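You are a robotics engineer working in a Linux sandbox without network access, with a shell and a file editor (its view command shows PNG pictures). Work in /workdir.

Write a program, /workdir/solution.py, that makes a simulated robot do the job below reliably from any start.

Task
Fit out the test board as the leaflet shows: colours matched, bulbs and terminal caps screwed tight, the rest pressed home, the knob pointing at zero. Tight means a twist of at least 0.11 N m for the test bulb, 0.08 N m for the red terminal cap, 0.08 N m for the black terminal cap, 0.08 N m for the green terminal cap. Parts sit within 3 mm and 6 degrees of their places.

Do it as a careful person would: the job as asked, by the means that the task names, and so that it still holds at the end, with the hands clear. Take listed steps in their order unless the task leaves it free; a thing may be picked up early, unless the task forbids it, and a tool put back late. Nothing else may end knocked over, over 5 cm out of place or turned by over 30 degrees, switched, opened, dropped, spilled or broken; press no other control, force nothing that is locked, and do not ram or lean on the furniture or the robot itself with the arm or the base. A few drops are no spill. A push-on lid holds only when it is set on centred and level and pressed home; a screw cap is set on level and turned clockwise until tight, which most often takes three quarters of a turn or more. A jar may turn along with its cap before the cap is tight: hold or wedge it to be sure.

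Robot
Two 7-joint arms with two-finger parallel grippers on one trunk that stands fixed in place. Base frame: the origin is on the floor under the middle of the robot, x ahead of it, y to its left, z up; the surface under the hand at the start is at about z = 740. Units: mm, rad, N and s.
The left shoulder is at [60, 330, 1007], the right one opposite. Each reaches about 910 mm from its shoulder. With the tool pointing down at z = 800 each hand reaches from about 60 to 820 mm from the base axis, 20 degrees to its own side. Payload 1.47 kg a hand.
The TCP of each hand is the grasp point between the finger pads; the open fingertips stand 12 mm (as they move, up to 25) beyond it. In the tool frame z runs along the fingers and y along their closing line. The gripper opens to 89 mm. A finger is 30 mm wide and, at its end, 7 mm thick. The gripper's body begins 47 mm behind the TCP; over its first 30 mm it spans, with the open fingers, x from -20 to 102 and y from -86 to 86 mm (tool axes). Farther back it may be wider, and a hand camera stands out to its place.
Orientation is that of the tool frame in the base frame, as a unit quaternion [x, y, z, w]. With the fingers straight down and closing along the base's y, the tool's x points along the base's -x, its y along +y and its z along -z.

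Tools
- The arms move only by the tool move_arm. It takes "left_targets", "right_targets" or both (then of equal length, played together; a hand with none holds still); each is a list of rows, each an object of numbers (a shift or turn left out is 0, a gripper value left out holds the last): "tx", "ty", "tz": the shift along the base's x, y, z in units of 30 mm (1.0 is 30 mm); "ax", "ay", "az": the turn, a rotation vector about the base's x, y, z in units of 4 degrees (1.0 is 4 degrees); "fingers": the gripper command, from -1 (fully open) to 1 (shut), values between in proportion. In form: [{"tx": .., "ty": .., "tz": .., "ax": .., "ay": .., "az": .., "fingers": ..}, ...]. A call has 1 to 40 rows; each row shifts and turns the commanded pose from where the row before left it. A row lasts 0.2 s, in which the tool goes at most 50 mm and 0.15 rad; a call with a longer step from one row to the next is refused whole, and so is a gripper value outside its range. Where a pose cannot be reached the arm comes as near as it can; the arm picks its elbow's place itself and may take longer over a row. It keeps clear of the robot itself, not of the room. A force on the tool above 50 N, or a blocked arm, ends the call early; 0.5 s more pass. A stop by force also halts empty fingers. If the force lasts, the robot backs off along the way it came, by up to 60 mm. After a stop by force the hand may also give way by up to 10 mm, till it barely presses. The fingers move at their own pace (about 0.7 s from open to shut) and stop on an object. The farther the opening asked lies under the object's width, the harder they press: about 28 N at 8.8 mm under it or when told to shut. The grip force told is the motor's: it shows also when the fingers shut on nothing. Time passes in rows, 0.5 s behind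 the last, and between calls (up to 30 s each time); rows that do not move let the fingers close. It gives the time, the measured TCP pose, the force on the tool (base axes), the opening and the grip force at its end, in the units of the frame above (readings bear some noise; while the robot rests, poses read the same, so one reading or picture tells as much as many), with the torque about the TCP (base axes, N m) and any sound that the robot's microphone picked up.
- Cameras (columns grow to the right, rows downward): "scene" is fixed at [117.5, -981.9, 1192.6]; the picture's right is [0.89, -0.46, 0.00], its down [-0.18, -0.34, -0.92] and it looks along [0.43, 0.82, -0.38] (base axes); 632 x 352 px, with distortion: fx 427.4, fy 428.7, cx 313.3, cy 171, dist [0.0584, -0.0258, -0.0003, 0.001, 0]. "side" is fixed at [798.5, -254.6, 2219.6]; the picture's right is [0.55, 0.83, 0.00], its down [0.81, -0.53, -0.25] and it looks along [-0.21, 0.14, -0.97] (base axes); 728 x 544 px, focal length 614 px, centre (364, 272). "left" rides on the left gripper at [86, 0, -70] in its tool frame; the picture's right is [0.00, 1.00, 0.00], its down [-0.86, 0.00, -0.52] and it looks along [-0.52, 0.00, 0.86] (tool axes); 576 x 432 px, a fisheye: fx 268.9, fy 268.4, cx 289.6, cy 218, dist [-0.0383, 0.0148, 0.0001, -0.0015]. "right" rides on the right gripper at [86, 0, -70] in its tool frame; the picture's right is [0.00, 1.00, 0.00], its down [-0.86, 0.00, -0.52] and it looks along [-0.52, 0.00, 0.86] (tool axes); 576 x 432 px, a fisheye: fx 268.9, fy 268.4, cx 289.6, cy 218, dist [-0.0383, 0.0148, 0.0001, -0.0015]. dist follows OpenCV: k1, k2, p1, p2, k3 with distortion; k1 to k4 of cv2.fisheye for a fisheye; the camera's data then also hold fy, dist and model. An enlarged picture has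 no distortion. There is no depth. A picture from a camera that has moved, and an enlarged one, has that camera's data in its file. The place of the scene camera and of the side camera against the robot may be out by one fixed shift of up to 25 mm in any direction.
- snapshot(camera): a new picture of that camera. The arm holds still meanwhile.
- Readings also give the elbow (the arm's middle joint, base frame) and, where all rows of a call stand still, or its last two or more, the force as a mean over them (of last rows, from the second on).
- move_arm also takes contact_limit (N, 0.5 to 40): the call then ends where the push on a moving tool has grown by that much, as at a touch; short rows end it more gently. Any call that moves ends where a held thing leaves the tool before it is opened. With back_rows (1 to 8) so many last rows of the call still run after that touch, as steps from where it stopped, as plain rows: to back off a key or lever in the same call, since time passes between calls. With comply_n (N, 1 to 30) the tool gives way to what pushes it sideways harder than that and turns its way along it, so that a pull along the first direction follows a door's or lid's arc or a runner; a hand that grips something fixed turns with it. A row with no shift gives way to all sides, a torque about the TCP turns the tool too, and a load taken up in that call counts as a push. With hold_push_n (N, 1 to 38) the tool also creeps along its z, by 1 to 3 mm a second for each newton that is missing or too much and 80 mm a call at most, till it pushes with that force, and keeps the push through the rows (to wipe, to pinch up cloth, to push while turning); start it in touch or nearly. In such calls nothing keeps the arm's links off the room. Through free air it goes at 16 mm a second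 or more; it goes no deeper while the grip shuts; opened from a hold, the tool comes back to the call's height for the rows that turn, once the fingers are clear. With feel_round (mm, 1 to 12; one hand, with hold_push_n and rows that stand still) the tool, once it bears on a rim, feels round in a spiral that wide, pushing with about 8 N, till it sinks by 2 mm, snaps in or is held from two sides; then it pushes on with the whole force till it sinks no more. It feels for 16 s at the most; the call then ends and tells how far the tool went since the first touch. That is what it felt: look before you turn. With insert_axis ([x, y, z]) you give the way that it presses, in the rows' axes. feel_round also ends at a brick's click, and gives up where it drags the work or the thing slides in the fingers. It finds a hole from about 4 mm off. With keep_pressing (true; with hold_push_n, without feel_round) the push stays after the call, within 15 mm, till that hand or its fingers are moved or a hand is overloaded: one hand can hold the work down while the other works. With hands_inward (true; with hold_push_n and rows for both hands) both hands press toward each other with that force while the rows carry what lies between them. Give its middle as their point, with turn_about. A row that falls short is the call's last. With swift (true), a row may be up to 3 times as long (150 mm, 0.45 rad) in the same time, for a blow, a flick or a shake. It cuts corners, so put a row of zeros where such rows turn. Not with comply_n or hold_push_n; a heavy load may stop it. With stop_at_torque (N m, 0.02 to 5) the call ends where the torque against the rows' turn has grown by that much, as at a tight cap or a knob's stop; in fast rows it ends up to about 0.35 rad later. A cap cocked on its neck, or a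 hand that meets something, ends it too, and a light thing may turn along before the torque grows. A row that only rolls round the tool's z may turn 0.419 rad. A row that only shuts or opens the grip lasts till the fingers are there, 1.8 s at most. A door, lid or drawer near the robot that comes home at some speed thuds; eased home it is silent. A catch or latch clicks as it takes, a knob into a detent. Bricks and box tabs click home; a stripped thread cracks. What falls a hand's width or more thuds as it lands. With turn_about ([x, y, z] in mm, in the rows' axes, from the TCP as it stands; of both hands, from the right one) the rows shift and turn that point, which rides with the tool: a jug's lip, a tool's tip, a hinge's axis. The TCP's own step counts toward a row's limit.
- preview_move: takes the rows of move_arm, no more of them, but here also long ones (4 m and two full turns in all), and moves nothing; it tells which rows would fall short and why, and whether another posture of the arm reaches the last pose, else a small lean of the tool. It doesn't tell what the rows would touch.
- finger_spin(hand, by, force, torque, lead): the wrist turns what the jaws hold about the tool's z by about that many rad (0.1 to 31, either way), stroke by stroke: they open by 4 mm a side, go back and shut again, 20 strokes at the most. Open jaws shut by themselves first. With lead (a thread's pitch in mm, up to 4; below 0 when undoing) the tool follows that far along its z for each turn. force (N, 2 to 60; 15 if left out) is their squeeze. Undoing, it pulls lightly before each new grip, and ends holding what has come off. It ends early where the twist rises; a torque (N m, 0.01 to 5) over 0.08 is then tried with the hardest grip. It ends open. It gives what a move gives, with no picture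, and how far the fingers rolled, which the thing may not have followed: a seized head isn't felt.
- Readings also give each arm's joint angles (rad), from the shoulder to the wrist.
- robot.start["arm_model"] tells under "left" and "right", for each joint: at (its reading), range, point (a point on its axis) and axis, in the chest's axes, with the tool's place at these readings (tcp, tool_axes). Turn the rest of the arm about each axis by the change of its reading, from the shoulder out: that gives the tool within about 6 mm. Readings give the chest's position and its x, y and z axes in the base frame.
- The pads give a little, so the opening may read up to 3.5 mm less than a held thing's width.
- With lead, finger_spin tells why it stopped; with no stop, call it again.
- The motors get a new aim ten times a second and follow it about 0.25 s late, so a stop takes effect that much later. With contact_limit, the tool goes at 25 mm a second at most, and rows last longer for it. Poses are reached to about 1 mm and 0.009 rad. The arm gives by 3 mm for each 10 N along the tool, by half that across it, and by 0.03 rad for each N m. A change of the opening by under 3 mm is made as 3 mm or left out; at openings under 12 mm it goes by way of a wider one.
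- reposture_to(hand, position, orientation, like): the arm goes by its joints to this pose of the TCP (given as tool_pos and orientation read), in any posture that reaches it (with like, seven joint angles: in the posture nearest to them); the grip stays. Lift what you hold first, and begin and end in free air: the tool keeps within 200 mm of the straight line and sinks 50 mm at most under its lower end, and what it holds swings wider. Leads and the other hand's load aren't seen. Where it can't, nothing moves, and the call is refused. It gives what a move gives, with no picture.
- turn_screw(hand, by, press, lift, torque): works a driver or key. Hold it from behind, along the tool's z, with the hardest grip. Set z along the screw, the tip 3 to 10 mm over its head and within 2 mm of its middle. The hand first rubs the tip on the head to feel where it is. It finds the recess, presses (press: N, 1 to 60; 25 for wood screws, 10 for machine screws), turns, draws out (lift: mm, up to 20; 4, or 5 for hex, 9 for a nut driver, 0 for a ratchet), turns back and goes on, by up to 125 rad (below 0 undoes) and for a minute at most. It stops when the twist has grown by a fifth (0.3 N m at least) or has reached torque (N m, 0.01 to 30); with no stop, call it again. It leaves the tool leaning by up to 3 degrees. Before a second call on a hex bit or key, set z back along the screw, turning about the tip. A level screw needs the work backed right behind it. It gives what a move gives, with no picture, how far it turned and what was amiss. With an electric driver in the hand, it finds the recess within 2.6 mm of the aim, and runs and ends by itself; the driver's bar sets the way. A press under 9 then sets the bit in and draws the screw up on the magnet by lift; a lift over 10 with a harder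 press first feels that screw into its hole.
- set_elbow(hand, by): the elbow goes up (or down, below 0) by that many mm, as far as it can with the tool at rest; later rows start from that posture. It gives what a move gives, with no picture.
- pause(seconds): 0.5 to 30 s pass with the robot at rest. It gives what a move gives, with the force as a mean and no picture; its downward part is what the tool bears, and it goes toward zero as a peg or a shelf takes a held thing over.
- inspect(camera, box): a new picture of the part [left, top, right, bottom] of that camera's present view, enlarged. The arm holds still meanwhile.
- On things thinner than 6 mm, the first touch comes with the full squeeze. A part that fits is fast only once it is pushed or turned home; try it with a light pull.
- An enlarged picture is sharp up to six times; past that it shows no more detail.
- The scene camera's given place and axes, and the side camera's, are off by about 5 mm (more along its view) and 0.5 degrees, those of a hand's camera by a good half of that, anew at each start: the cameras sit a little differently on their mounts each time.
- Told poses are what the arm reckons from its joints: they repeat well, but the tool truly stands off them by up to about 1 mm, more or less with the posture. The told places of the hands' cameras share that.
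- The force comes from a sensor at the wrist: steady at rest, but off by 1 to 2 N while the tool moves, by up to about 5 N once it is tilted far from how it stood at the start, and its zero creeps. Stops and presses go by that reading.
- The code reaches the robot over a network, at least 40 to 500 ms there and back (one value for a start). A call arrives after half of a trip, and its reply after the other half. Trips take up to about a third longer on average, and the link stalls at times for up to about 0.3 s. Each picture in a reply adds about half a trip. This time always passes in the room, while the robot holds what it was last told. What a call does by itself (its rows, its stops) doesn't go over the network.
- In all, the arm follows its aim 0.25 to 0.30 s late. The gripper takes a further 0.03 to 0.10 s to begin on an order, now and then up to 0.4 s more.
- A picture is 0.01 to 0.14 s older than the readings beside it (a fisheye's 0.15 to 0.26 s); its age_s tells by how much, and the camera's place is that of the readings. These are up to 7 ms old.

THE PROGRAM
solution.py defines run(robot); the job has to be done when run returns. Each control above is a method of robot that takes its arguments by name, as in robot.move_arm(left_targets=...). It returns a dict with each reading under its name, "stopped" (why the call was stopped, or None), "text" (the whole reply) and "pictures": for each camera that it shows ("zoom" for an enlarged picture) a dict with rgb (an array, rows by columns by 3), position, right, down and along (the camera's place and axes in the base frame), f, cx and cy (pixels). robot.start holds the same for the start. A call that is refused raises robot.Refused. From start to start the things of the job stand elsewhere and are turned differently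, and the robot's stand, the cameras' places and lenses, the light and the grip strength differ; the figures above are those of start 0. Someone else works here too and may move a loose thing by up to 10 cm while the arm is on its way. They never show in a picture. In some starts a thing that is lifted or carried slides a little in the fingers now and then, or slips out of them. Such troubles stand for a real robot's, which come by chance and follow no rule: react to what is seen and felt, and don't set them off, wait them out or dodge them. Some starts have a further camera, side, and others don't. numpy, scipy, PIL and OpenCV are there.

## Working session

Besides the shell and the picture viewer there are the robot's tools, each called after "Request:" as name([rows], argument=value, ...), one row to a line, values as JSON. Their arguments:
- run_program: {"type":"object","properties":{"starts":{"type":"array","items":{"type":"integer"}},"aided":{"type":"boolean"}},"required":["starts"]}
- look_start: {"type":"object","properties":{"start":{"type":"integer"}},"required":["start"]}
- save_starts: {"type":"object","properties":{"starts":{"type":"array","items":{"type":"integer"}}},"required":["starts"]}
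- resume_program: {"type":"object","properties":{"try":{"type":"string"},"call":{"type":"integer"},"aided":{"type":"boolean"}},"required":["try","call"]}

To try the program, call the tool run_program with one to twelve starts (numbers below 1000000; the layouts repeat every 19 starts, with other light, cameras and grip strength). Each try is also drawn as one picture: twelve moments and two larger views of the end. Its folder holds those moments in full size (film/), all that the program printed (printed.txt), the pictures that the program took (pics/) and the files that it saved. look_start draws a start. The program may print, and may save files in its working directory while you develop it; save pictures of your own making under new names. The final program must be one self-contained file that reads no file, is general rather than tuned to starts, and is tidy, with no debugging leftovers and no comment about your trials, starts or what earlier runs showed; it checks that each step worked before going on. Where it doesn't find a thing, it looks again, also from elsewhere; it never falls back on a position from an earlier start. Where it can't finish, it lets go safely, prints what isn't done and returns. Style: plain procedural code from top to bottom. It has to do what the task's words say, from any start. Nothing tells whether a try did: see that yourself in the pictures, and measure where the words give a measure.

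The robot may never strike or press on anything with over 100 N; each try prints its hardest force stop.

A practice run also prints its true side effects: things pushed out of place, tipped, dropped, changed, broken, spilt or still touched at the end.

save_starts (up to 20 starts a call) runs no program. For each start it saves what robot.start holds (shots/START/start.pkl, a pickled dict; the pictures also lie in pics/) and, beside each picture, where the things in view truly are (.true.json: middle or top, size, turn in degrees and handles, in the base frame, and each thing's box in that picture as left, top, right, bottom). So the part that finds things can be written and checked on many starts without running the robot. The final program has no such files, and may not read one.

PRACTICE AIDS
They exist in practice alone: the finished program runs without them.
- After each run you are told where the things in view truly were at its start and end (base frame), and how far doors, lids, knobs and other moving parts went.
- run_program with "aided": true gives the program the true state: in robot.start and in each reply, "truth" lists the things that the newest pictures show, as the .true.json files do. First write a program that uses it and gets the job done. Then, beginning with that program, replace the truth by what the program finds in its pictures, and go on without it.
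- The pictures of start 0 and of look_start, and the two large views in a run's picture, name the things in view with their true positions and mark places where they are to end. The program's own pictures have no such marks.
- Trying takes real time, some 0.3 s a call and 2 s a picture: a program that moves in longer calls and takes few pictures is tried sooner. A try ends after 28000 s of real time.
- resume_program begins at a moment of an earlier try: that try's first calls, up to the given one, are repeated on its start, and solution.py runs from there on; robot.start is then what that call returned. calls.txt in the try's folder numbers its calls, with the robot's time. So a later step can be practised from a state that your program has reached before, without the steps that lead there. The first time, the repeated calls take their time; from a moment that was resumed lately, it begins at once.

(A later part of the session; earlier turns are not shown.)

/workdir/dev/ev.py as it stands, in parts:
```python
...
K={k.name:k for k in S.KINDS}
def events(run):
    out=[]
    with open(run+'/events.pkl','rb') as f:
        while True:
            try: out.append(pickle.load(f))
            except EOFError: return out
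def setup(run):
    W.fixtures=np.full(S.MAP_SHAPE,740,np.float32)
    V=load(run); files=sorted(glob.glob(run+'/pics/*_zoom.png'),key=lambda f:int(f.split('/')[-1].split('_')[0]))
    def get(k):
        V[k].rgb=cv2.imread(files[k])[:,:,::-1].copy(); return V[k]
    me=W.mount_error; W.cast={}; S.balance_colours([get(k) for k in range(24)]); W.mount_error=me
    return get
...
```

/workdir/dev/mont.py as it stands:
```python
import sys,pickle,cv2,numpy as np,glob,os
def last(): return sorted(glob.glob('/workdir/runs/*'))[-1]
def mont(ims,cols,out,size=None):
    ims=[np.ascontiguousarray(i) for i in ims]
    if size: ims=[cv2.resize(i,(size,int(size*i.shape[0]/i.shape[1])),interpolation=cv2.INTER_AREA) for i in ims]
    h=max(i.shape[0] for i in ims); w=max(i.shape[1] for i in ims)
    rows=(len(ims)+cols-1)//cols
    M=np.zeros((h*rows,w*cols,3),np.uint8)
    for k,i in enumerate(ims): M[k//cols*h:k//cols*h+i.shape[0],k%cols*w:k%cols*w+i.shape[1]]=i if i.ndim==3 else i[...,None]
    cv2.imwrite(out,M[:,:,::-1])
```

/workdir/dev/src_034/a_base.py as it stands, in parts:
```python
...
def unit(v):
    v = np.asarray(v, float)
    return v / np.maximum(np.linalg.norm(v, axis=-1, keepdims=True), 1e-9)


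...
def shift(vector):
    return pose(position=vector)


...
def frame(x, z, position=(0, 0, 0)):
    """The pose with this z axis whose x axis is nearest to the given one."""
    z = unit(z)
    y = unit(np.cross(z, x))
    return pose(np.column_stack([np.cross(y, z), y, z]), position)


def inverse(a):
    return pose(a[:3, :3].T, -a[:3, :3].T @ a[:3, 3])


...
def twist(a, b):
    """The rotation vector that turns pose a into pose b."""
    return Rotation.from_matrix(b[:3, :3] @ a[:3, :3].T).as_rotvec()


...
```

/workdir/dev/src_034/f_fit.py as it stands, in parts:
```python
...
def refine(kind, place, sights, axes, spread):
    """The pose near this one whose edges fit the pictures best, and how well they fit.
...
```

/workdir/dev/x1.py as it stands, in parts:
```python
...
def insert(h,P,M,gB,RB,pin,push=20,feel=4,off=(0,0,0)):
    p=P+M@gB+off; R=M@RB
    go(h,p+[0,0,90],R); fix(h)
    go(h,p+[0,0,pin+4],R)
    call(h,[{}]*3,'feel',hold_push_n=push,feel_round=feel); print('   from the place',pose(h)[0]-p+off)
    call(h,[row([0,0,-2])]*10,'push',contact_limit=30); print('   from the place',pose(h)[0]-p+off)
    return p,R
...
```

View /workdir/pics/a.png

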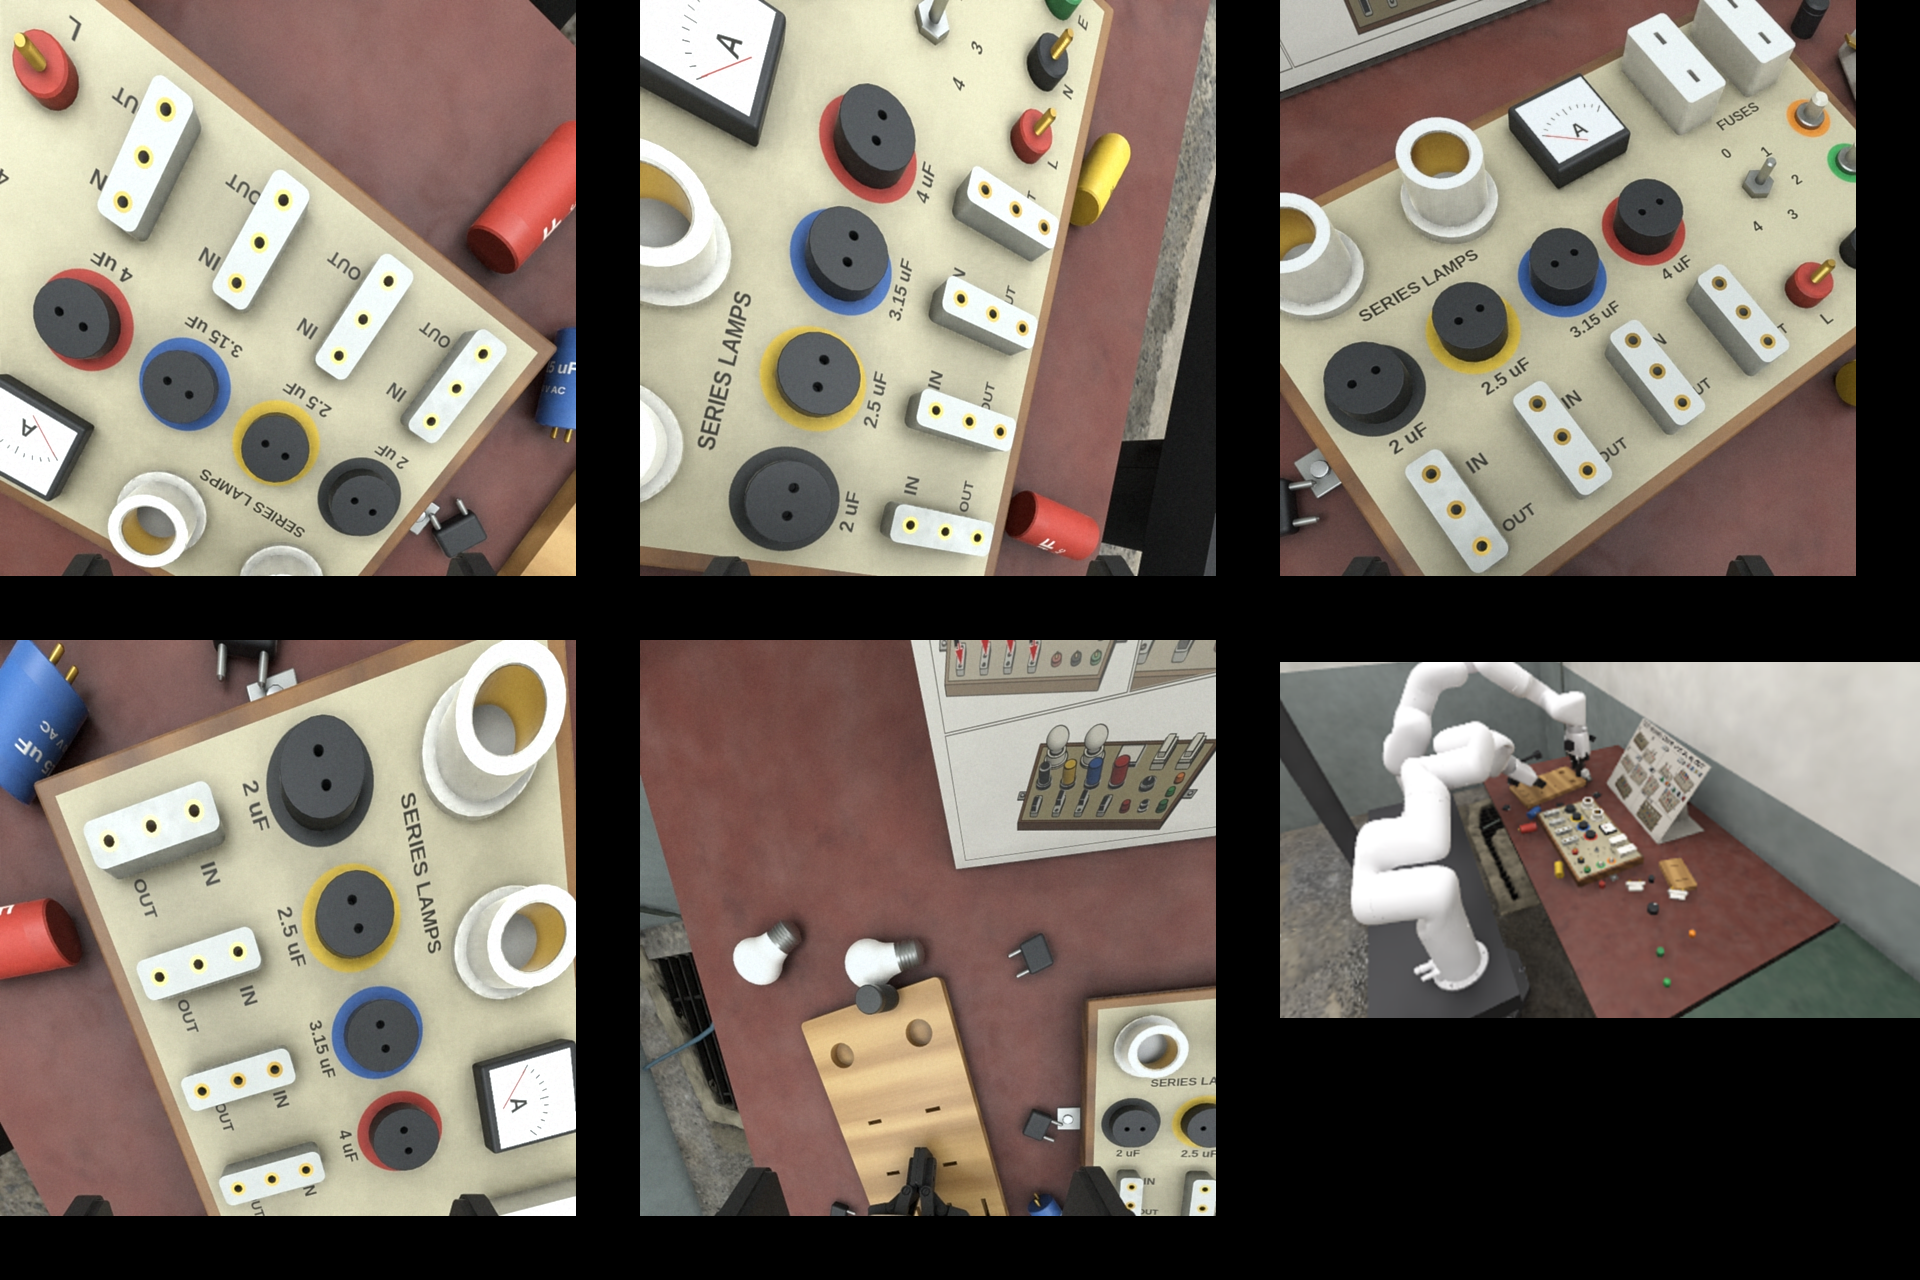

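```bash
cd /workdir; cat dev/ev.py; python3 dev/ev.py runs/031_start90 500 3 87 130 131 134 140; cat dev/src/f_fit.py
```

```text
import sys; sys.path.insert(0,'/workdir/dev')
from data import *
K={k.name:k for k in S.KINDS}
def events(run):
    out=[]
    with open(run+'/events.pkl','rb') as f:
        while True:
            try: out.append(pickle.load(f))
            except EOFError: return out
def setup(run):
    W.fixtures=np.full(S.MAP_SHAPE,740,np.float32)
    V=load(run); files=sorted(glob.glob(run+'/pics/*_zoom.png'),key=lambda f:int(f.split('/')[-1].split('_')[0]))
    def get(k):
        V[k].rgb=cv2.imread(files[k])[:,:,::-1].copy(); return V[k]
    me=W.mount_error; W.cast={}; S.balance_colours([get(k) for k in range(24)]); W.mount_error=me
    return get
def label(im,t): cv2.putText(im,t,(2,11),0,0.38,(255,255,0),1,cv2.LINE_AA); return im
if __name__=='__main__':
    run,size,cols=sys.argv[1],int(sys.argv[2]),int(sys.argv[3]); get=setup(run); calls=[int(a) for a in sys.argv[4:]]
    ims=[label(draw(get(k),K[e['kind']],e['pose'],size),f"{e['call']} {e['name']} {e['fit']:.2f}") for e in events(run) if e['call'] in calls for k in e['views']]
    mont(ims,cols,'/workdir/pics/a.png')


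# ---------------------------------------------------------------- fitting a part's edges to pictures

PROFILE_STEP = 0.2
ROLLS = np.arange(-90, 90, 2)


def hidden(points, camera, body):
    """Which points a convex solid hides from a camera, all in the solid's frame."""
    height = points @ body.planes[:, :3].T + body.planes[:, 3] + 0.05
    rate = (camera - points) @ body.planes[:, :3].T + 1e-9
    crossing = -height / rate
    return np.where(rate < 0, crossing, 0).max(1) < np.where(rate > 0, crossing, 1).min(1)


def in_plain_view(points, view):
    """Which points are surely not hidden by a fixture."""
    rays = points + np.arange(0, 45, 3)[:, None, None] * (unit(eye(view)[:3, 3] - points) - 0.2 * Z)
    return (rays[..., 2] > world.fixtures[cells(rays)] - 2).all(0)


def visible_edges(kind, place, view):
    """The numbers of the edge samples that a view shows, and which of those lie on a solid's outline."""
    edges, camera = kind.edges, eye(view)[:3, 3]
    local = apply(inverse(place), camera)
    facing = np.einsum("nfk,nk->nf", edges.faces, local - edges.points) > 0
    rim = facing[:, 0] != facing[:, 1]
    crease = facing.all(1) & ((edges.faces[:, 0] * edges.faces[:, 1]).sum(1) < 0.75) & (kind.family != "lens")
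    chosen = np.flatnonzero(rim | crease)
    chosen = chosen[in_plain_view(apply(place, edges.points[chosen]), view)]
    for number, body in enumerate(kind.solids):
        chosen = chosen[(edges.solid[chosen] == number) | ~hidden(edges.points[chosen], local, body)]
    for hand_pose, width in view.hands.values():
        if np.linalg.norm(hand_pose[:3, 3] - place[:3, 3]) < 200:
            for body in finger_solids(width):
                points = apply(inverse(hand_pose) @ place, edges.points[chosen])
                chosen = chosen[~hidden(points, apply(inverse(hand_pose), camera), body)]
    pixels = project(view, apply(place, edges.points[chosen]))
    chosen = chosen[((pixels > 4) & (pixels < np.array(view.rgb.shape[1::-1]) - 5)).all(1)]
    return chosen, rim[chosen]


def edge_profiles(kind, place, view, axes, reach):
    """For each visible edge sample: how it moves across its edge for small moves about the axes,
    how much the picture looks like that edge at each distance across, and its weight."""
    chosen, rim = visible_edges(kind, place, view)
    count = int(reach / PROFILE_STEP)
    if len(chosen) < 5:
        return np.zeros((0, 6)), np.zeros((0, 2 * count + 1)), np.zeros(0)
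    edges = kind.edges
    points = apply(place, edges.points[chosen])
    pixels = project(view, points)
    scale = view.f / apply(inverse(eye(view)), points)[:, 2:]
    along = project(view, apply(place, edges.points[chosen] + edges.along[chosen])) - pixels
    weight = edges.length[chosen] * np.minimum(np.linalg.norm(along / scale, axis=1), 1)
    along = unit(along)
    across = along[:, ::-1] * [1, -1]
    outward = project(view, apply(place, edges.points[chosen] + edges.faces[chosen].sum(1))) - pixels
    across *= np.where((across * outward).sum(1, keepdims=True) < 0, -1, 1)
    moves = [project(view, apply(axes @ small_move(change) @ inverse(axes), points)) - pixels for change in np.eye(6)]
    slopes = np.einsum("jnk,nk->nj", moves, across / scale)

    blur = max(0.2 * float(np.median(scale)), 0.8)
    smooth = cv2.GaussianBlur(np.float32(view.rgb), (0, 0), blur)
    line = pixels[:, None] + PROFILE_STEP * np.arange(-count, count + 1)[:, None] * (scale * across)[:, None]

    def tone_at(offset):
        where = np.float32(line + offset[:, None])
        return tones(view, cv2.remap(smooth, where, None, cv2.INTER_LINEAR, borderMode=cv2.BORDER_REPLICATE))

    sharp, skew = (np.linalg.norm((tone_at(blur * way) - tone_at(-blur * way)) * [1.5, 1.5, 1], axis=-1)
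                   for way in (across, along))
    crest = sharp / (cv2.dilate(sharp, np.ones((1, 7))) + 1e-6)
    score = crest ** 2 * sharp ** 2 / (sharp ** 2 + 2 * skew ** 2 + 0.07 ** 2)
    tone = tone_at(0 * across)
    step_out = np.r_[np.ones(7), 0, -np.ones(7)][None] / 14
    for number, body in enumerate(kind.solids):
        own = rim & (edges.solid[chosen] == number)
        if own.any():
            score[own] += cv2.filter2D(np.float64(likeness(tone[own], body.colour)), -1, step_out)
        if body.colour != kind.colour:
            weight[own] *= 1.5
    return slopes, score, weight


def refine(kind, place, sights, axes, spread):
    """The pose near this one whose edges fit the pictures best, and how well they fit.

    Each sight is a view and the pose, in that view, of the frame in which place and axes are given.
    The spread tells how far the pose may be off along and about the axes, in mm and degrees.
    """
    random = np.random.default_rng(0)
    spread, total, fit, most = np.array(spread, float), np.zeros(6), 0.0, 0.0
    for share in (1, 0.5, 0.2) if sights else ():
        reach = min(2.5 * share * (spread[:3].max() + spread[3:].max() / 3), 12) + 2
        slopes, score, weight = (np.concatenate(a) for a in zip(*(
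            edge_profiles(kind, base @ place, view, base @ axes, reach) for view, base in sights)))
        if weight.sum() < 15:
            return place, 0.0
        most = max(most, weight.sum())  # a pose gains nothing by hiding its edges
        weight, rows = weight / most, np.arange(len(weight))
        mean, scatter = np.zeros(6), np.diag(spread * share)
        for softness in (0.6, 0.5, 0.4, 0.3, 0.3, 0.2, 0.2, 0.15):
            soft = cv2.GaussianBlur(score, (21, 1), softness * (0.5 + share) / PROFILE_STEP)
            trials = mean + random.standard_normal((900 if softness == 0.6 else 250, 6)) @ scatter.T
            columns = np.clip((trials @ slopes.T / PROFILE_STEP + soft.shape[1] / 2).astype(int), 0, soft.shape[1] - 1)
            fits_of_trials = soft[rows, columns] @ weight
            best = np.argsort(0.008 * (((total + trials) / spread) ** 2).sum(1) - fits_of_trials)[:25]
            scatter = np.linalg.cholesky(1.3 * np.cov(trials[best].T) + np.diag((0.01 * spread) ** 2))
            mean, fit = trials[best[:12]].mean(0), fits_of_trials[best[:12]].mean()
        place, total = axes @ small_move(mean) @ inverse(axes) @ place, total + mean
    return place, float(fit)


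def pin_scores(kind, place, view):
    """For each of the ROLLS of a capacitor: how much a view shows thin things just where its pins would be."""
    foot = apply(place, -4 * Z)
    zoom = 4 * apply(inverse(eye(view)), foot)[2] / view.f
    corner = project(view, foot) * zoom - 64
    crop = cv2.warpAffine(view.rgb, np.column_stack([zoom * np.eye(2), -corner]), (128, 128), borderMode=cv2.BORDER_REPLICATE)
    crop = cv2.GaussianBlur(crop, (0, 0), 0.8)
    odd = np.linalg.norm(tones(view, crop) - tones(view, cv2.medianBlur(crop, 35)), axis=-1)
    odd = np.float32(odd / (odd + 0.12))
    behind, scores = apply(inverse(place), eye(view)[:3, 3])[2] > 0, []
    for roll in ROLLS:
        body, *two_pins = (project(view, apply(place @ turn(Z, roll), s.points)) * zoom - corner - 4 for s in kind.solids)
        mask = paint(paint(np.zeros((120, 120), np.float32), two_pins[0], 1), two_pins[1], 1)
        if behind:
            paint(mask, body, 0)
        pattern = mask - cv2.GaussianBlur(mask, (0, 0), 6)
        scores.append((cv2.matchTemplate(odd, pattern, cv2.TM_CCORR).max() - 0.04 * mask.sum()) / 16)
    return np.array(scores)


def find_pins(kind, place, views, doubt=np.inf):
    """A capacitor's pose rolled, and turned end for end if need be, so that its pins are where the views show them.

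    The doubt tells by about how many degrees its roll may be off.
    """
    ends = [place, end_for_end(kind, place)]
    scores = np.array([sum((pin_scores(kind, end, view) for view in views), 0 * ROLLS) for end in ends])
    end, roll = np.unravel_index((scores + [[1], [0]] - (ROLLS / doubt) ** 2).argmax(), scores.shape)
    log("    pins", scores.max(1), ROLLS[scores[0].argmax()], ROLLS[roll])  #DBG
    return ends[end] @ turn(Z, ROLLS[roll])


def end_for_end(kind, place):
    return place @ shift(kind.top * Z) @ turn(X, 180)


def bore_score(kind, place, view):
    """By how much a view's brightness changes across the edge of a part's bore, less a half of what a bore gives."""
    if unit(apply(inverse(place), eye(view)[:3, 3]))[2] > -0.3:
        return 0.0
    rings = lathe([(0.8, 0), (1.25, 0)]) * (5.6 if kind.family == "lens" else 3.2)
    pixels = np.float32(project(view, apply(place, rings))).reshape(2, -1, 2)
    smooth = cv2.blur(np.float32(view.rgb), (3, 3))
    inner, outer = tones(view, cv2.remap(smooth, pixels, None, cv2.INTER_LINEAR, borderMode=cv2.BORDER_REPLICATE))[..., 2]
    return np.percentile(outer - inner if kind.family == "lens" else np.abs(outer - inner), 70) - 0.16


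def find_bore(kind, place, views):
    """A small part's pose, turned end for end if the views show its bore at the other end."""
    return max((place, end_for_end(kind, place)), key=lambda end: sum(bore_score(kind, end, view) for view in views))


def aim_pointer(place, view):
    """The knob's pose turned about its axis so that its x follows the thin white line on its top."""
    x, y = np.mgrid[-20:20.1:0.2, -20:20.1:0.2]
    top = np.stack([x, y, np.full(x.shape, KNOB.top)], -1)
    grey = cv2.remap(np.float32(view.rgb.mean(2)), np.float32(project(view, apply(place, top))), None, cv2.INTER_LINEAR)
    thin = cv2.morphologyEx(grey, cv2.MORPH_TOPHAT, np.ones((25, 25))) * (np.hypot(x, y) < 14.5)
    labels = cv2.connectedComponents(np.uint8(thin >= np.percentile(thin[np.hypot(x, y) < 10], 98) / 2))[1]
    line = top[labels == np.bincount(labels[np.hypot(x, y) < 10])[1:].argmax() + 1]
    along = np.linalg.eigh(np.cov(line.T))[1][:, -1]
    return place @ frame(along * np.sign(along @ line.mean(0)), Z)
```

View /workdir/pics/a.png

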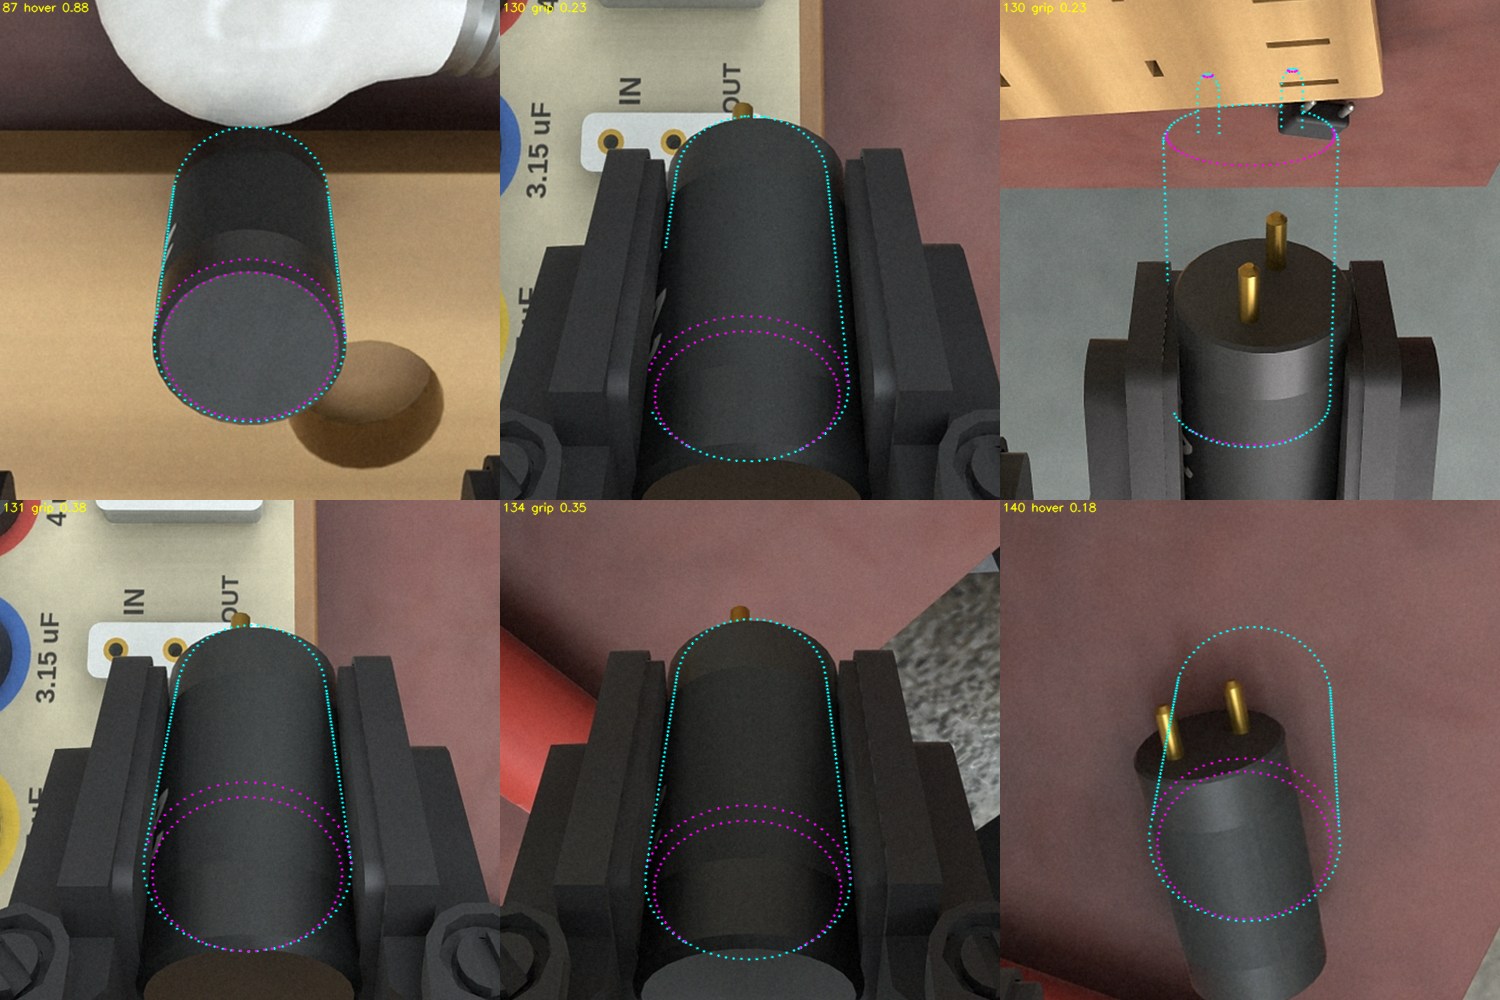

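```bash
cd /workdir; cat dev/data.py | head -60; cat > /tmp/t.py <<'E'
import sys; sys.path.insert(0,'/workdir/dev')
from ev import *
run='runs/031_start90'
get=setup(run)
for e in events(run):
    if e['call'] in (130,131,134):
        views=[get(k) for k in e['views']]; kind=K[e['kind']]
        place=views[0].hands['left'][0]; grip=S.inverse(place)@e['before']; both=len(views)>1
        sights=[(v,place) for v in views]
        downward=S.unit(-place[2,:3]*[1,0,1]+0.01*S.Z)
        axes=S.frame(np.cross(S.Y,downward),downward,12*S.Z)
        for d in (-12,0,6,12,18):
            m,f=S.refine(kind,S.shift(-d*S.Z)@grip,sights,axes,(5 if both else 1,0.5,6,1,12,1))
            print(e['call'],d,round(f,2),(m-grip)[:3,3].round(1),np.degrees(S.twist(grip,m)).round(1))
E
OMP_NUM_THREADS=1 python3 /tmp/t.py
```

```text
import sys,pickle,glob,json,cv2,numpy as np
sys.path.insert(0,'/workdir'); sys.path.insert(0,'/workdir/dev')
import solution as S
from mont import mont
W=S.world
def load(run):
    d=pickle.load(open(run+'/views.pkl','rb')); W.mount=d['mount']; W.mount_error={h:m.copy() for h,m in d['mount_error'].items()}; W.table=740.
    for k,v in enumerate(d['views']): v.number=k
    return d['views']
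def pix(run,v):
    v.rgb=cv2.imread(sorted(glob.glob(run+'/pics/*_zoom.png'),key=lambda f:int(f.split('/')[-1].split('_')[0]))[v.number])[:,:,::-1].copy(); return v
def views(run): return [pix(run,v) for v in load(run)]
def truth(n):
    best=[]
    for f in glob.glob(f'/workdir/shots/{n%19}/pics/*.true.json'):
        for o in json.load(open(f))['things']:
            if not any(o['name']==b['name'] and o['centre']==b['centre'] for b in best): best.append(o)
    return best
def draw(v,kind,place,size=200,pad=1.25):
    c=S.apply(place,kind.middle); u=S.project(v,c); r=kind.radius*pad*v.f/S.apply(S.inverse(S.eye(v)),c)[2]; k=size/(2*r)
    im=cv2.warpAffine(v.rgb,np.array([[k,0,size/2-k*u[0]],[0,k,size/2-k*u[1]]]),(size,size),flags=cv2.INTER_CUBIC)
    ch,rim=S.visible_edges(kind,place,v)
    for p,b in zip((S.project(v,S.apply(place,kind.edges.points[ch]))-u)*k+size/2,rim): cv2.circle(im,(int(p[0]*8),int(p[1]*8)),5,(0,255,255) if b else (255,0,255),-1,cv2.LINE_AA,3)
    return im
def scene(run):
    V=views(run); W.cast={}; W.parts=[]; W.held=dict.fromkeys(S.HANDS); W.mount_error={h:np.eye(4) for h in S.HANDS}
    S.balance_colours(V[:24]); S.find_board(V[:24]); ok=S.true_up(V[:32]); S.map_fixtures(V[:24]); return V
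def compare(parts,n):
    out=[]
    for o in truth(n):
        name={'test bulb':'bulb','fuse carrier':'fuse','shorting link':'link','regulator knob':'knob'}.get(o['name'],o['name'])
        d=[S.middle(p)-o['centre'] for p in parts if p.kind.name==name]
        d=min(d,key=np.linalg.norm) if d else np.ones(3)*99
        out.append((name,d))
    return out
130 -12 0.18 [-6.2  0.4 17.3] [-0.2 -4.1 -0.1]
130 0 0.23 [-6.6 -0.7  0.1] [ 0.6 -1.7  0.2]
130 6 0.24 [  0.7   0.6 -10.3] [-0.1 -1.9 -0.1]
130 12 0.25 [ 0.2  0.6 -9.9] [ 0.2 -4.3 -0.1]
130 18 0.36 [  7.2   0.6 -17.6] [-0.   8.4 -0.2]
131 -12 0.28 [-12.8   0.2   6.2] [ -0.4 -18.   -0.7]
131 0 0.38 [-3.7 -0.2 -5.7] [  0.4 -11.1  -0.1]
131 6 0.39 [-5.5 -0.1 -2. ] [ 0.  -4.8  0.2]
131 12 0.64 [  6.9   0.2 -17. ] [0.2 9.  0.1]
131 18 0.25 [  3.6   0.2 -21.1] [0.2 2.7 0. ]
134 -12 0.33 [-14.9   0.5   9.8] [ -0.3 -18.4  -0.1]
134 0 0.37 [-5.1  0.3 -2.8] [ 0.1 -8.3  0.1]
134 6 0.43 [ 0.8 -0.3 -9.3] [ 0.9  0.5 -0.1]
134 12 0.55 [  6.4   0.4 -15. ] [-0.3 11.2 -0.1]
134 18 0.54 [  5.4   0.2 -13. ] [-0.5 13.4 -0. ]
```

```bash
cd /workdir; cat dev/src/e_scene.py
```

```text
# ---------------------------------------------------------------- colours

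# Bounds of log(red / green), log(green / blue) and log brightness.
COLOURS = {"table": ((0.2, 0.56), (-0.05, 0.23), (0, 9)),
           "cream": ((-0.06, 0.12), (0.09, 0.3), (4.7, 9)),
           "wood": ((0.06, 0.42), (0.24, 0.7), (0, 9)),
           "black": ((-0.16, 0.19), (-0.16, 0.19), (0, 4.9)),
           "white": ((-0.15, 0.18), (-0.15, 0.18), (4.55, 9)),
           "metal": ((-0.16, 0.2), (-0.16, 0.19), (0, 9)),
           "brass": ((-0.05, 0.55), (0.24, 2), (0, 9)),
           "red": ((0.56, 3), (-0.1, 0.42), (0, 9)),
           "orange": ((0.12, 1.2), (0.4, 3), (0, 9)),
           "yellow": ((-0.15, 0.24), (0.43, 3), (0, 9)),
           "green": ((-3, -0.22), (0.15, 2), (0, 9)),
           "blue": ((-2, -0.1), (-2, -0.12), (0, 9))}
TABLE_TONE = (0.37, 0.09)


def tones(view, rgb):
    red, green, blue = np.moveaxis(np.log(rgb[..., :3] + np.float32(4)), -1, 0)
    cast = world.cast[view.hand]
    return np.stack([red - green - cast[0], green - blue - cast[1], (red + green + blue) / 3], -1)


def likeness(tone, colour):
    """From 1, well within the colour's bounds, to -1, well outside them."""
    low, high = np.float32(COLOURS[colour]).T
    inside = np.minimum(tone - low, high - tone) / np.float32([0.05, 0.05, 0.15])
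    return np.clip(np.minimum(np.minimum(inside[..., 0], inside[..., 1]), inside[..., 2]), -1, 1)


def balance_colours(views):
    """Measures each camera's colour cast on the table top."""
    for hand in HANDS:
        world.cast[hand] = (0.0, 0.0)
        tone = np.vstack([tones(v, v.rgb[::8, ::8]).reshape(-1, 3) for v in views if v.hand == hand])
        world.cast[hand] = (np.median(tone[likeness(tone, "table") > 0, :2], axis=0) - TABLE_TONE).tolist()


def overhead(view, image, corner, shape, step, level):
    """A view's image laid onto a level grid whose rows run along x; NaN where it shows nothing."""
    lens = np.array([[view.f, 0, view.centre[0]], [0, view.f, view.centre[1]], [0, 0, 1]])
    grid = np.array([[0, step, corner[0]], [step, 0, corner[1]], [0, 0, level], [0, 0, 1]])
    return cv2.warpPerspective(np.float32(image), lens @ inverse(eye(view))[:3] @ grid, shape[::-1],
                               flags=cv2.INTER_LINEAR | cv2.WARP_INVERSE_MAP, borderValue=(np.nan,) * 4)


def mosaic(views, images, level, combine=np.add):
    """The views' images over the whole map: their mean, or their least or greatest; -1 where none shows."""
    total, count = np.zeros(MAP_SHAPE, np.float32), np.zeros(MAP_SHAPE, np.float32)
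    for view, image in zip(views, images):
        layer = overhead(view, image, MAP_CORNER, MAP_SHAPE, CELL, level)
        shown = np.isfinite(layer)
        total = np.where(shown, np.where(count > 0, combine(total, layer), layer), total)
        count += shown
    return np.where(count > 0, total / (np.maximum(count, 1) if combine is np.add else 1), -1)


def colour_mosaic(views, colour, level, combine=np.add):
    return mosaic(views, (likeness(tones(v, v.rgb), colour) for v in views), level, combine)


def patches(mask, least_area):
    """The connected patches of a map, largest first, each as its points' x and y."""
    count, labels, stats, _ = cv2.connectedComponentsWithStats(np.uint8(mask))
    return [np.float32(MAP_CORNER + CELL * np.argwhere(labels == k))
            for k in sorted(range(1, count), key=lambda k: -stats[k, 4]) if stats[k, 4] * CELL ** 2 >= least_area]


def paint(image, points, value):
    """Fills the convex hull of points given as column and row."""
    hull = cv2.convexHull(np.int32(np.clip(points, -8000, 8000) * 16))
    return cv2.fillConvexPoly(image, hull, value, shift=4)


def footprint(points):
    return paint(np.zeros(MAP_SHAPE, np.uint8), (points[:, 1::-1] - MAP_CORNER[::-1]) / CELL, 1) > 0


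def opened(mask, size):
    return cv2.morphologyEx(np.uint8(mask), cv2.MORPH_OPEN, np.ones((size, size))) > 0


# ---------------------------------------------------------------- the board and the cameras

def find_board(views):
    """Roughly: where a cream rectangle of the board's size fits best."""
    cream = np.float32(colour_mosaic(views, "cream", world.table + BOARD_HEIGHT))
    best = -np.inf
    for yaw in range(-20, 21, 2):
        pattern = np.zeros((200, 240), np.float32)
        for grow, value in ((14, -1), (0, 1)):
            corners = apply(turn(Z, yaw), box((-108 - grow, 108 + grow), (-178 - grow, 178 + grow), (0,)))
            paint(pattern, corners[:, 1::-1] / CELL + [120, 100], value)
        score = cv2.matchTemplate(cream, pattern, cv2.TM_CCORR)
        if score.max() > best:
            best, spot = score.max(), np.unravel_index(score.argmax(), score.shape)
            middle = MAP_CORNER + CELL * np.add(spot, [100, 120])
            world.board = shift([*middle, world.table + BOARD_HEIGHT]) @ turn(Z, yaw)


def peak(score):
    """Where a map is highest, to a fraction of a cell."""
    i, j = np.add(np.unravel_index(score[1:-1, 1:-1].argmax(), np.subtract(score.shape, 2)), 1)
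    return [i, j] + np.clip([(a - c) / (2 * min(a + c - 2 * b, -1e-9))
                             for a, b, c in (score[i - 1:i + 2, j], score[i, j - 1:j + 2])], -1, 1)


def find_holes(view, reach):
    """The board's empty holes in a view, as their numbers and pixels."""
    step, places, scores = 0.25, apply(world.board, HOLES), {}
    pattern = -np.float32(np.clip(2.2 - step * np.hypot(*np.mgrid[-18:19, -18:19]), 0, 0.4))
    count = int(reach / step)
    grey = view.rgb.mean(2)
    for number, place in enumerate(places):
        patch = overhead(view, grey, place[:2] - step * (count + 18), (2 * count + 37,) * 2, step, place[2])
        if np.isfinite(patch).all():
            scores[number] = cv2.matchTemplate(patch, pattern, cv2.TM_CCOEFF_NORMED)
    if len(scores) < 8:
        return [], []
    near = np.hypot(*(np.moveaxis(np.indices((2 * count + 1,) * 2), 0, -1) - peak(sum(scores.values()))).T).T < 8
    numbers = [n for n, score in scores.items() if score[near].max() > 0.6]
    spots = [places[n] + [*(step * (peak(np.where(near, scores[n], -1)) - count)), 0] for n in numbers]
    return numbers, project(view, np.reshape(spots, (-1, 3)))


def small_move(change):
    """The pose for three shifts in mm and a rotation vector in degrees."""
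    return pose(Rotation.from_rotvec(np.radians(change[3:])).as_matrix(), change[:3])


def true_up(views):
    """Fits the board's pose and the cameras' mounting errors to the holes; the arms may stand a little off."""
    rough, values = world.board, np.zeros(16)
    for reach in (10, 4):
        seen = [(view, *find_holes(view, reach)) for view in views]
        seen = [sight for sight in seen if len(sight[1]) >= 8]
        if min(sum(sight[0].hand == hand for sight in seen) for hand in HANDS) < 2:
            return False

        def misfit(values):
            world.board = rough @ small_move(np.r_[values[:3], 0, 0, values[3]])
            world.mount_error = {"left": small_move(values[4:10]), "right": small_move(values[10:16])}
            pixels = [(project(view, apply(world.board, HOLES[numbers]) + off) - spots).ravel() / 0.4
                      for (view, numbers, spots), off in zip(seen, values[16:].reshape(-1, 3))]
            return np.concatenate(pixels + [values[16:] / 0.4, values[2:3] / 0.7,
                                            values[4:16] / np.tile([3, 3, 3, 0.4, 0.4, 0.4], 2)])

        fit = least_squares(misfit, np.r_[values[:16], np.zeros(3 * len(seen))], loss="soft_l1", max_nfev=30)
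        values, error = fit.x, np.median(np.abs(misfit(fit.x)))
        log("true_up", len(seen), sum(len(s[1]) for s in seen), error, world.board[:3, 3], values[3:16], np.abs(values[16:]).max())  #DBG
    world.table = world.board[2, 3] - BOARD_HEIGHT
    return error < 1.5


# ---------------------------------------------------------------- the other fixtures

RACK_HEIGHT = 16.0
LEAFLET_HEIGHT = 275.0
LEAFLET_SLOPE = 2.2


def prism(corners, low, high):
    return np.array([(x, y, z) for x, y in corners for z in (low, high)])


def find_leaflet(views, on_table):
    """The ends of the leaflet's foot: the straight near edge of the large white patch, left end last."""
    white = colour_mosaic(views, "white", world.table, np.maximum) > 0
    bare = colour_mosaic(views, "table", world.table, np.maximum) > 0
    x = MAP_CORNER[0] + CELL * np.arange(MAP_SHAPE[0])[:, None]
    found = patches(opened(white & ~bare & on_table & (x > world.board[0, 3] + 120), 5), 15000)
    if not found:
        return None
    front = np.array([(found[0][found[0][:, 1] == y, 0].min(), y) for y in np.unique(found[0][:, 1])])
    lines = [np.polyfit(*front[[k, k + 40]].T[::-1], 1) for k in range(0, len(front) - 40, 3)]
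    on_line = max((np.abs(np.polyval(line, front[:, 1]) - front[:, 0]) < 3 for line in lines), key=np.sum)
    line = np.polyfit(*front[on_line].T[::-1], 1)
    return np.array([[np.polyval(line, y), y, world.table] for y in front[on_line, 1][[0, -1]]])


def map_fixtures(views):
    """Finds the table's edges, the racks and the leaflet, and draws them and the board into the map of heights."""
    table = patches(opened(colour_mosaic(views, "table", world.table) > 0.3, 5), 3000)
    (near, right), (far, left) = np.percentile(np.vstack(table), [0.02, 99.98], axis=0)
    world.table_top = box((near, far), (right, left), (world.table,))
    on_table = footprint(world.table_top)
    world.clutter = [(colour, apply(world.board, body)) for colour, body in BOARD_BODIES]
    rim = footprint(apply(world.board, box((-121, 121), (-191, 191), (0,))))
    wood = ~opened(colour_mosaic(views, "wood", world.table + RACK_HEIGHT - 1) < 0.4, 5)
    world.racks = []
    ground = np.moveaxis(np.indices(MAP_SHAPE), 0, -1) * CELL + MAP_CORNER
    fixtures = np.where(ground[..., 0] > far - 10, world.table + 900, world.table)
    foot = find_leaflet(views, on_table)
    if foot is not None:
        along, width = unit(foot[1] - foot[0]), np.linalg.norm(foot[1] - foot[0])
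        leaflet = frame(np.cross(along, Z), Z, foot[0])
        back, across = np.moveaxis((ground - foot[0, :2]) @ leaflet[:2, :2], -1, 0)
        covered = (back > -2) & (across > -4) & (across < width + 4)
        rise = np.clip(LEAFLET_SLOPE * (back + 4), 0, LEAFLET_HEIGHT)
        fixtures = np.maximum(fixtures, world.table + covered * rise)
        sheet = [(-2, 0), (LEAFLET_HEIGHT / LEAFLET_SLOPE, LEAFLET_HEIGHT), (230, LEAFLET_HEIGHT), (230, 0)]
        world.clutter.append(("white", apply(leaflet, [(x, y, z) for x, z in sheet for y in (-4, width + 4)])))
        wood &= ~covered
    for patch in patches(opened(wood & on_table & ~rim, 15), 4000):
        world.racks.append(prism(cv2.boxPoints(cv2.minAreaRect(patch)), world.table, world.table + RACK_HEIGHT))
    for body in [apply(world.board, body) for _, body in BOARD_BODIES] + world.racks:
        fixtures = np.maximum(fixtures, footprint(body) * body[:, 2].max())
    world.fixtures = np.float32(fixtures)
    log("table", near, far, right, left, "leaflet", None if foot is None else foot[:, :2].ravel(), "racks", [np.r_[r.mean(0)[:2], np.ptp(r, axis=0)[:2]] for r in world.racks])  #DBG
    redraw()


def get_bearings():
    """Surveys the table, finds the board, trues up the cameras on it and maps the fixtures. Gives the views."""
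    views = survey()
    balance_colours(views)
    find_board(views)
    map_fixtures(views)
    close_ups = []
    for distance in (200, 250):
        holes = apply(world.board, HOLES.mean(0))
        for hand in HANDS[::-1]:
            outward = unit((holes - SHOULDER[hand]) * [1, 1, 0])
            for yaw, lean in ((-110, 0 * Z), (-40, 0.5 * np.cross(outward, Z)), (0, 0.5 * outward), (110, 0 * Z)):
                close_ups.append(look(holes, 105, distance, lean - Z, [hand], yaw))
            rest(hand)
        if true_up(views + [view for view in close_ups if view is not None]):
            map_fixtures(views)
            return views
    raise Setback("the board was not found")
```

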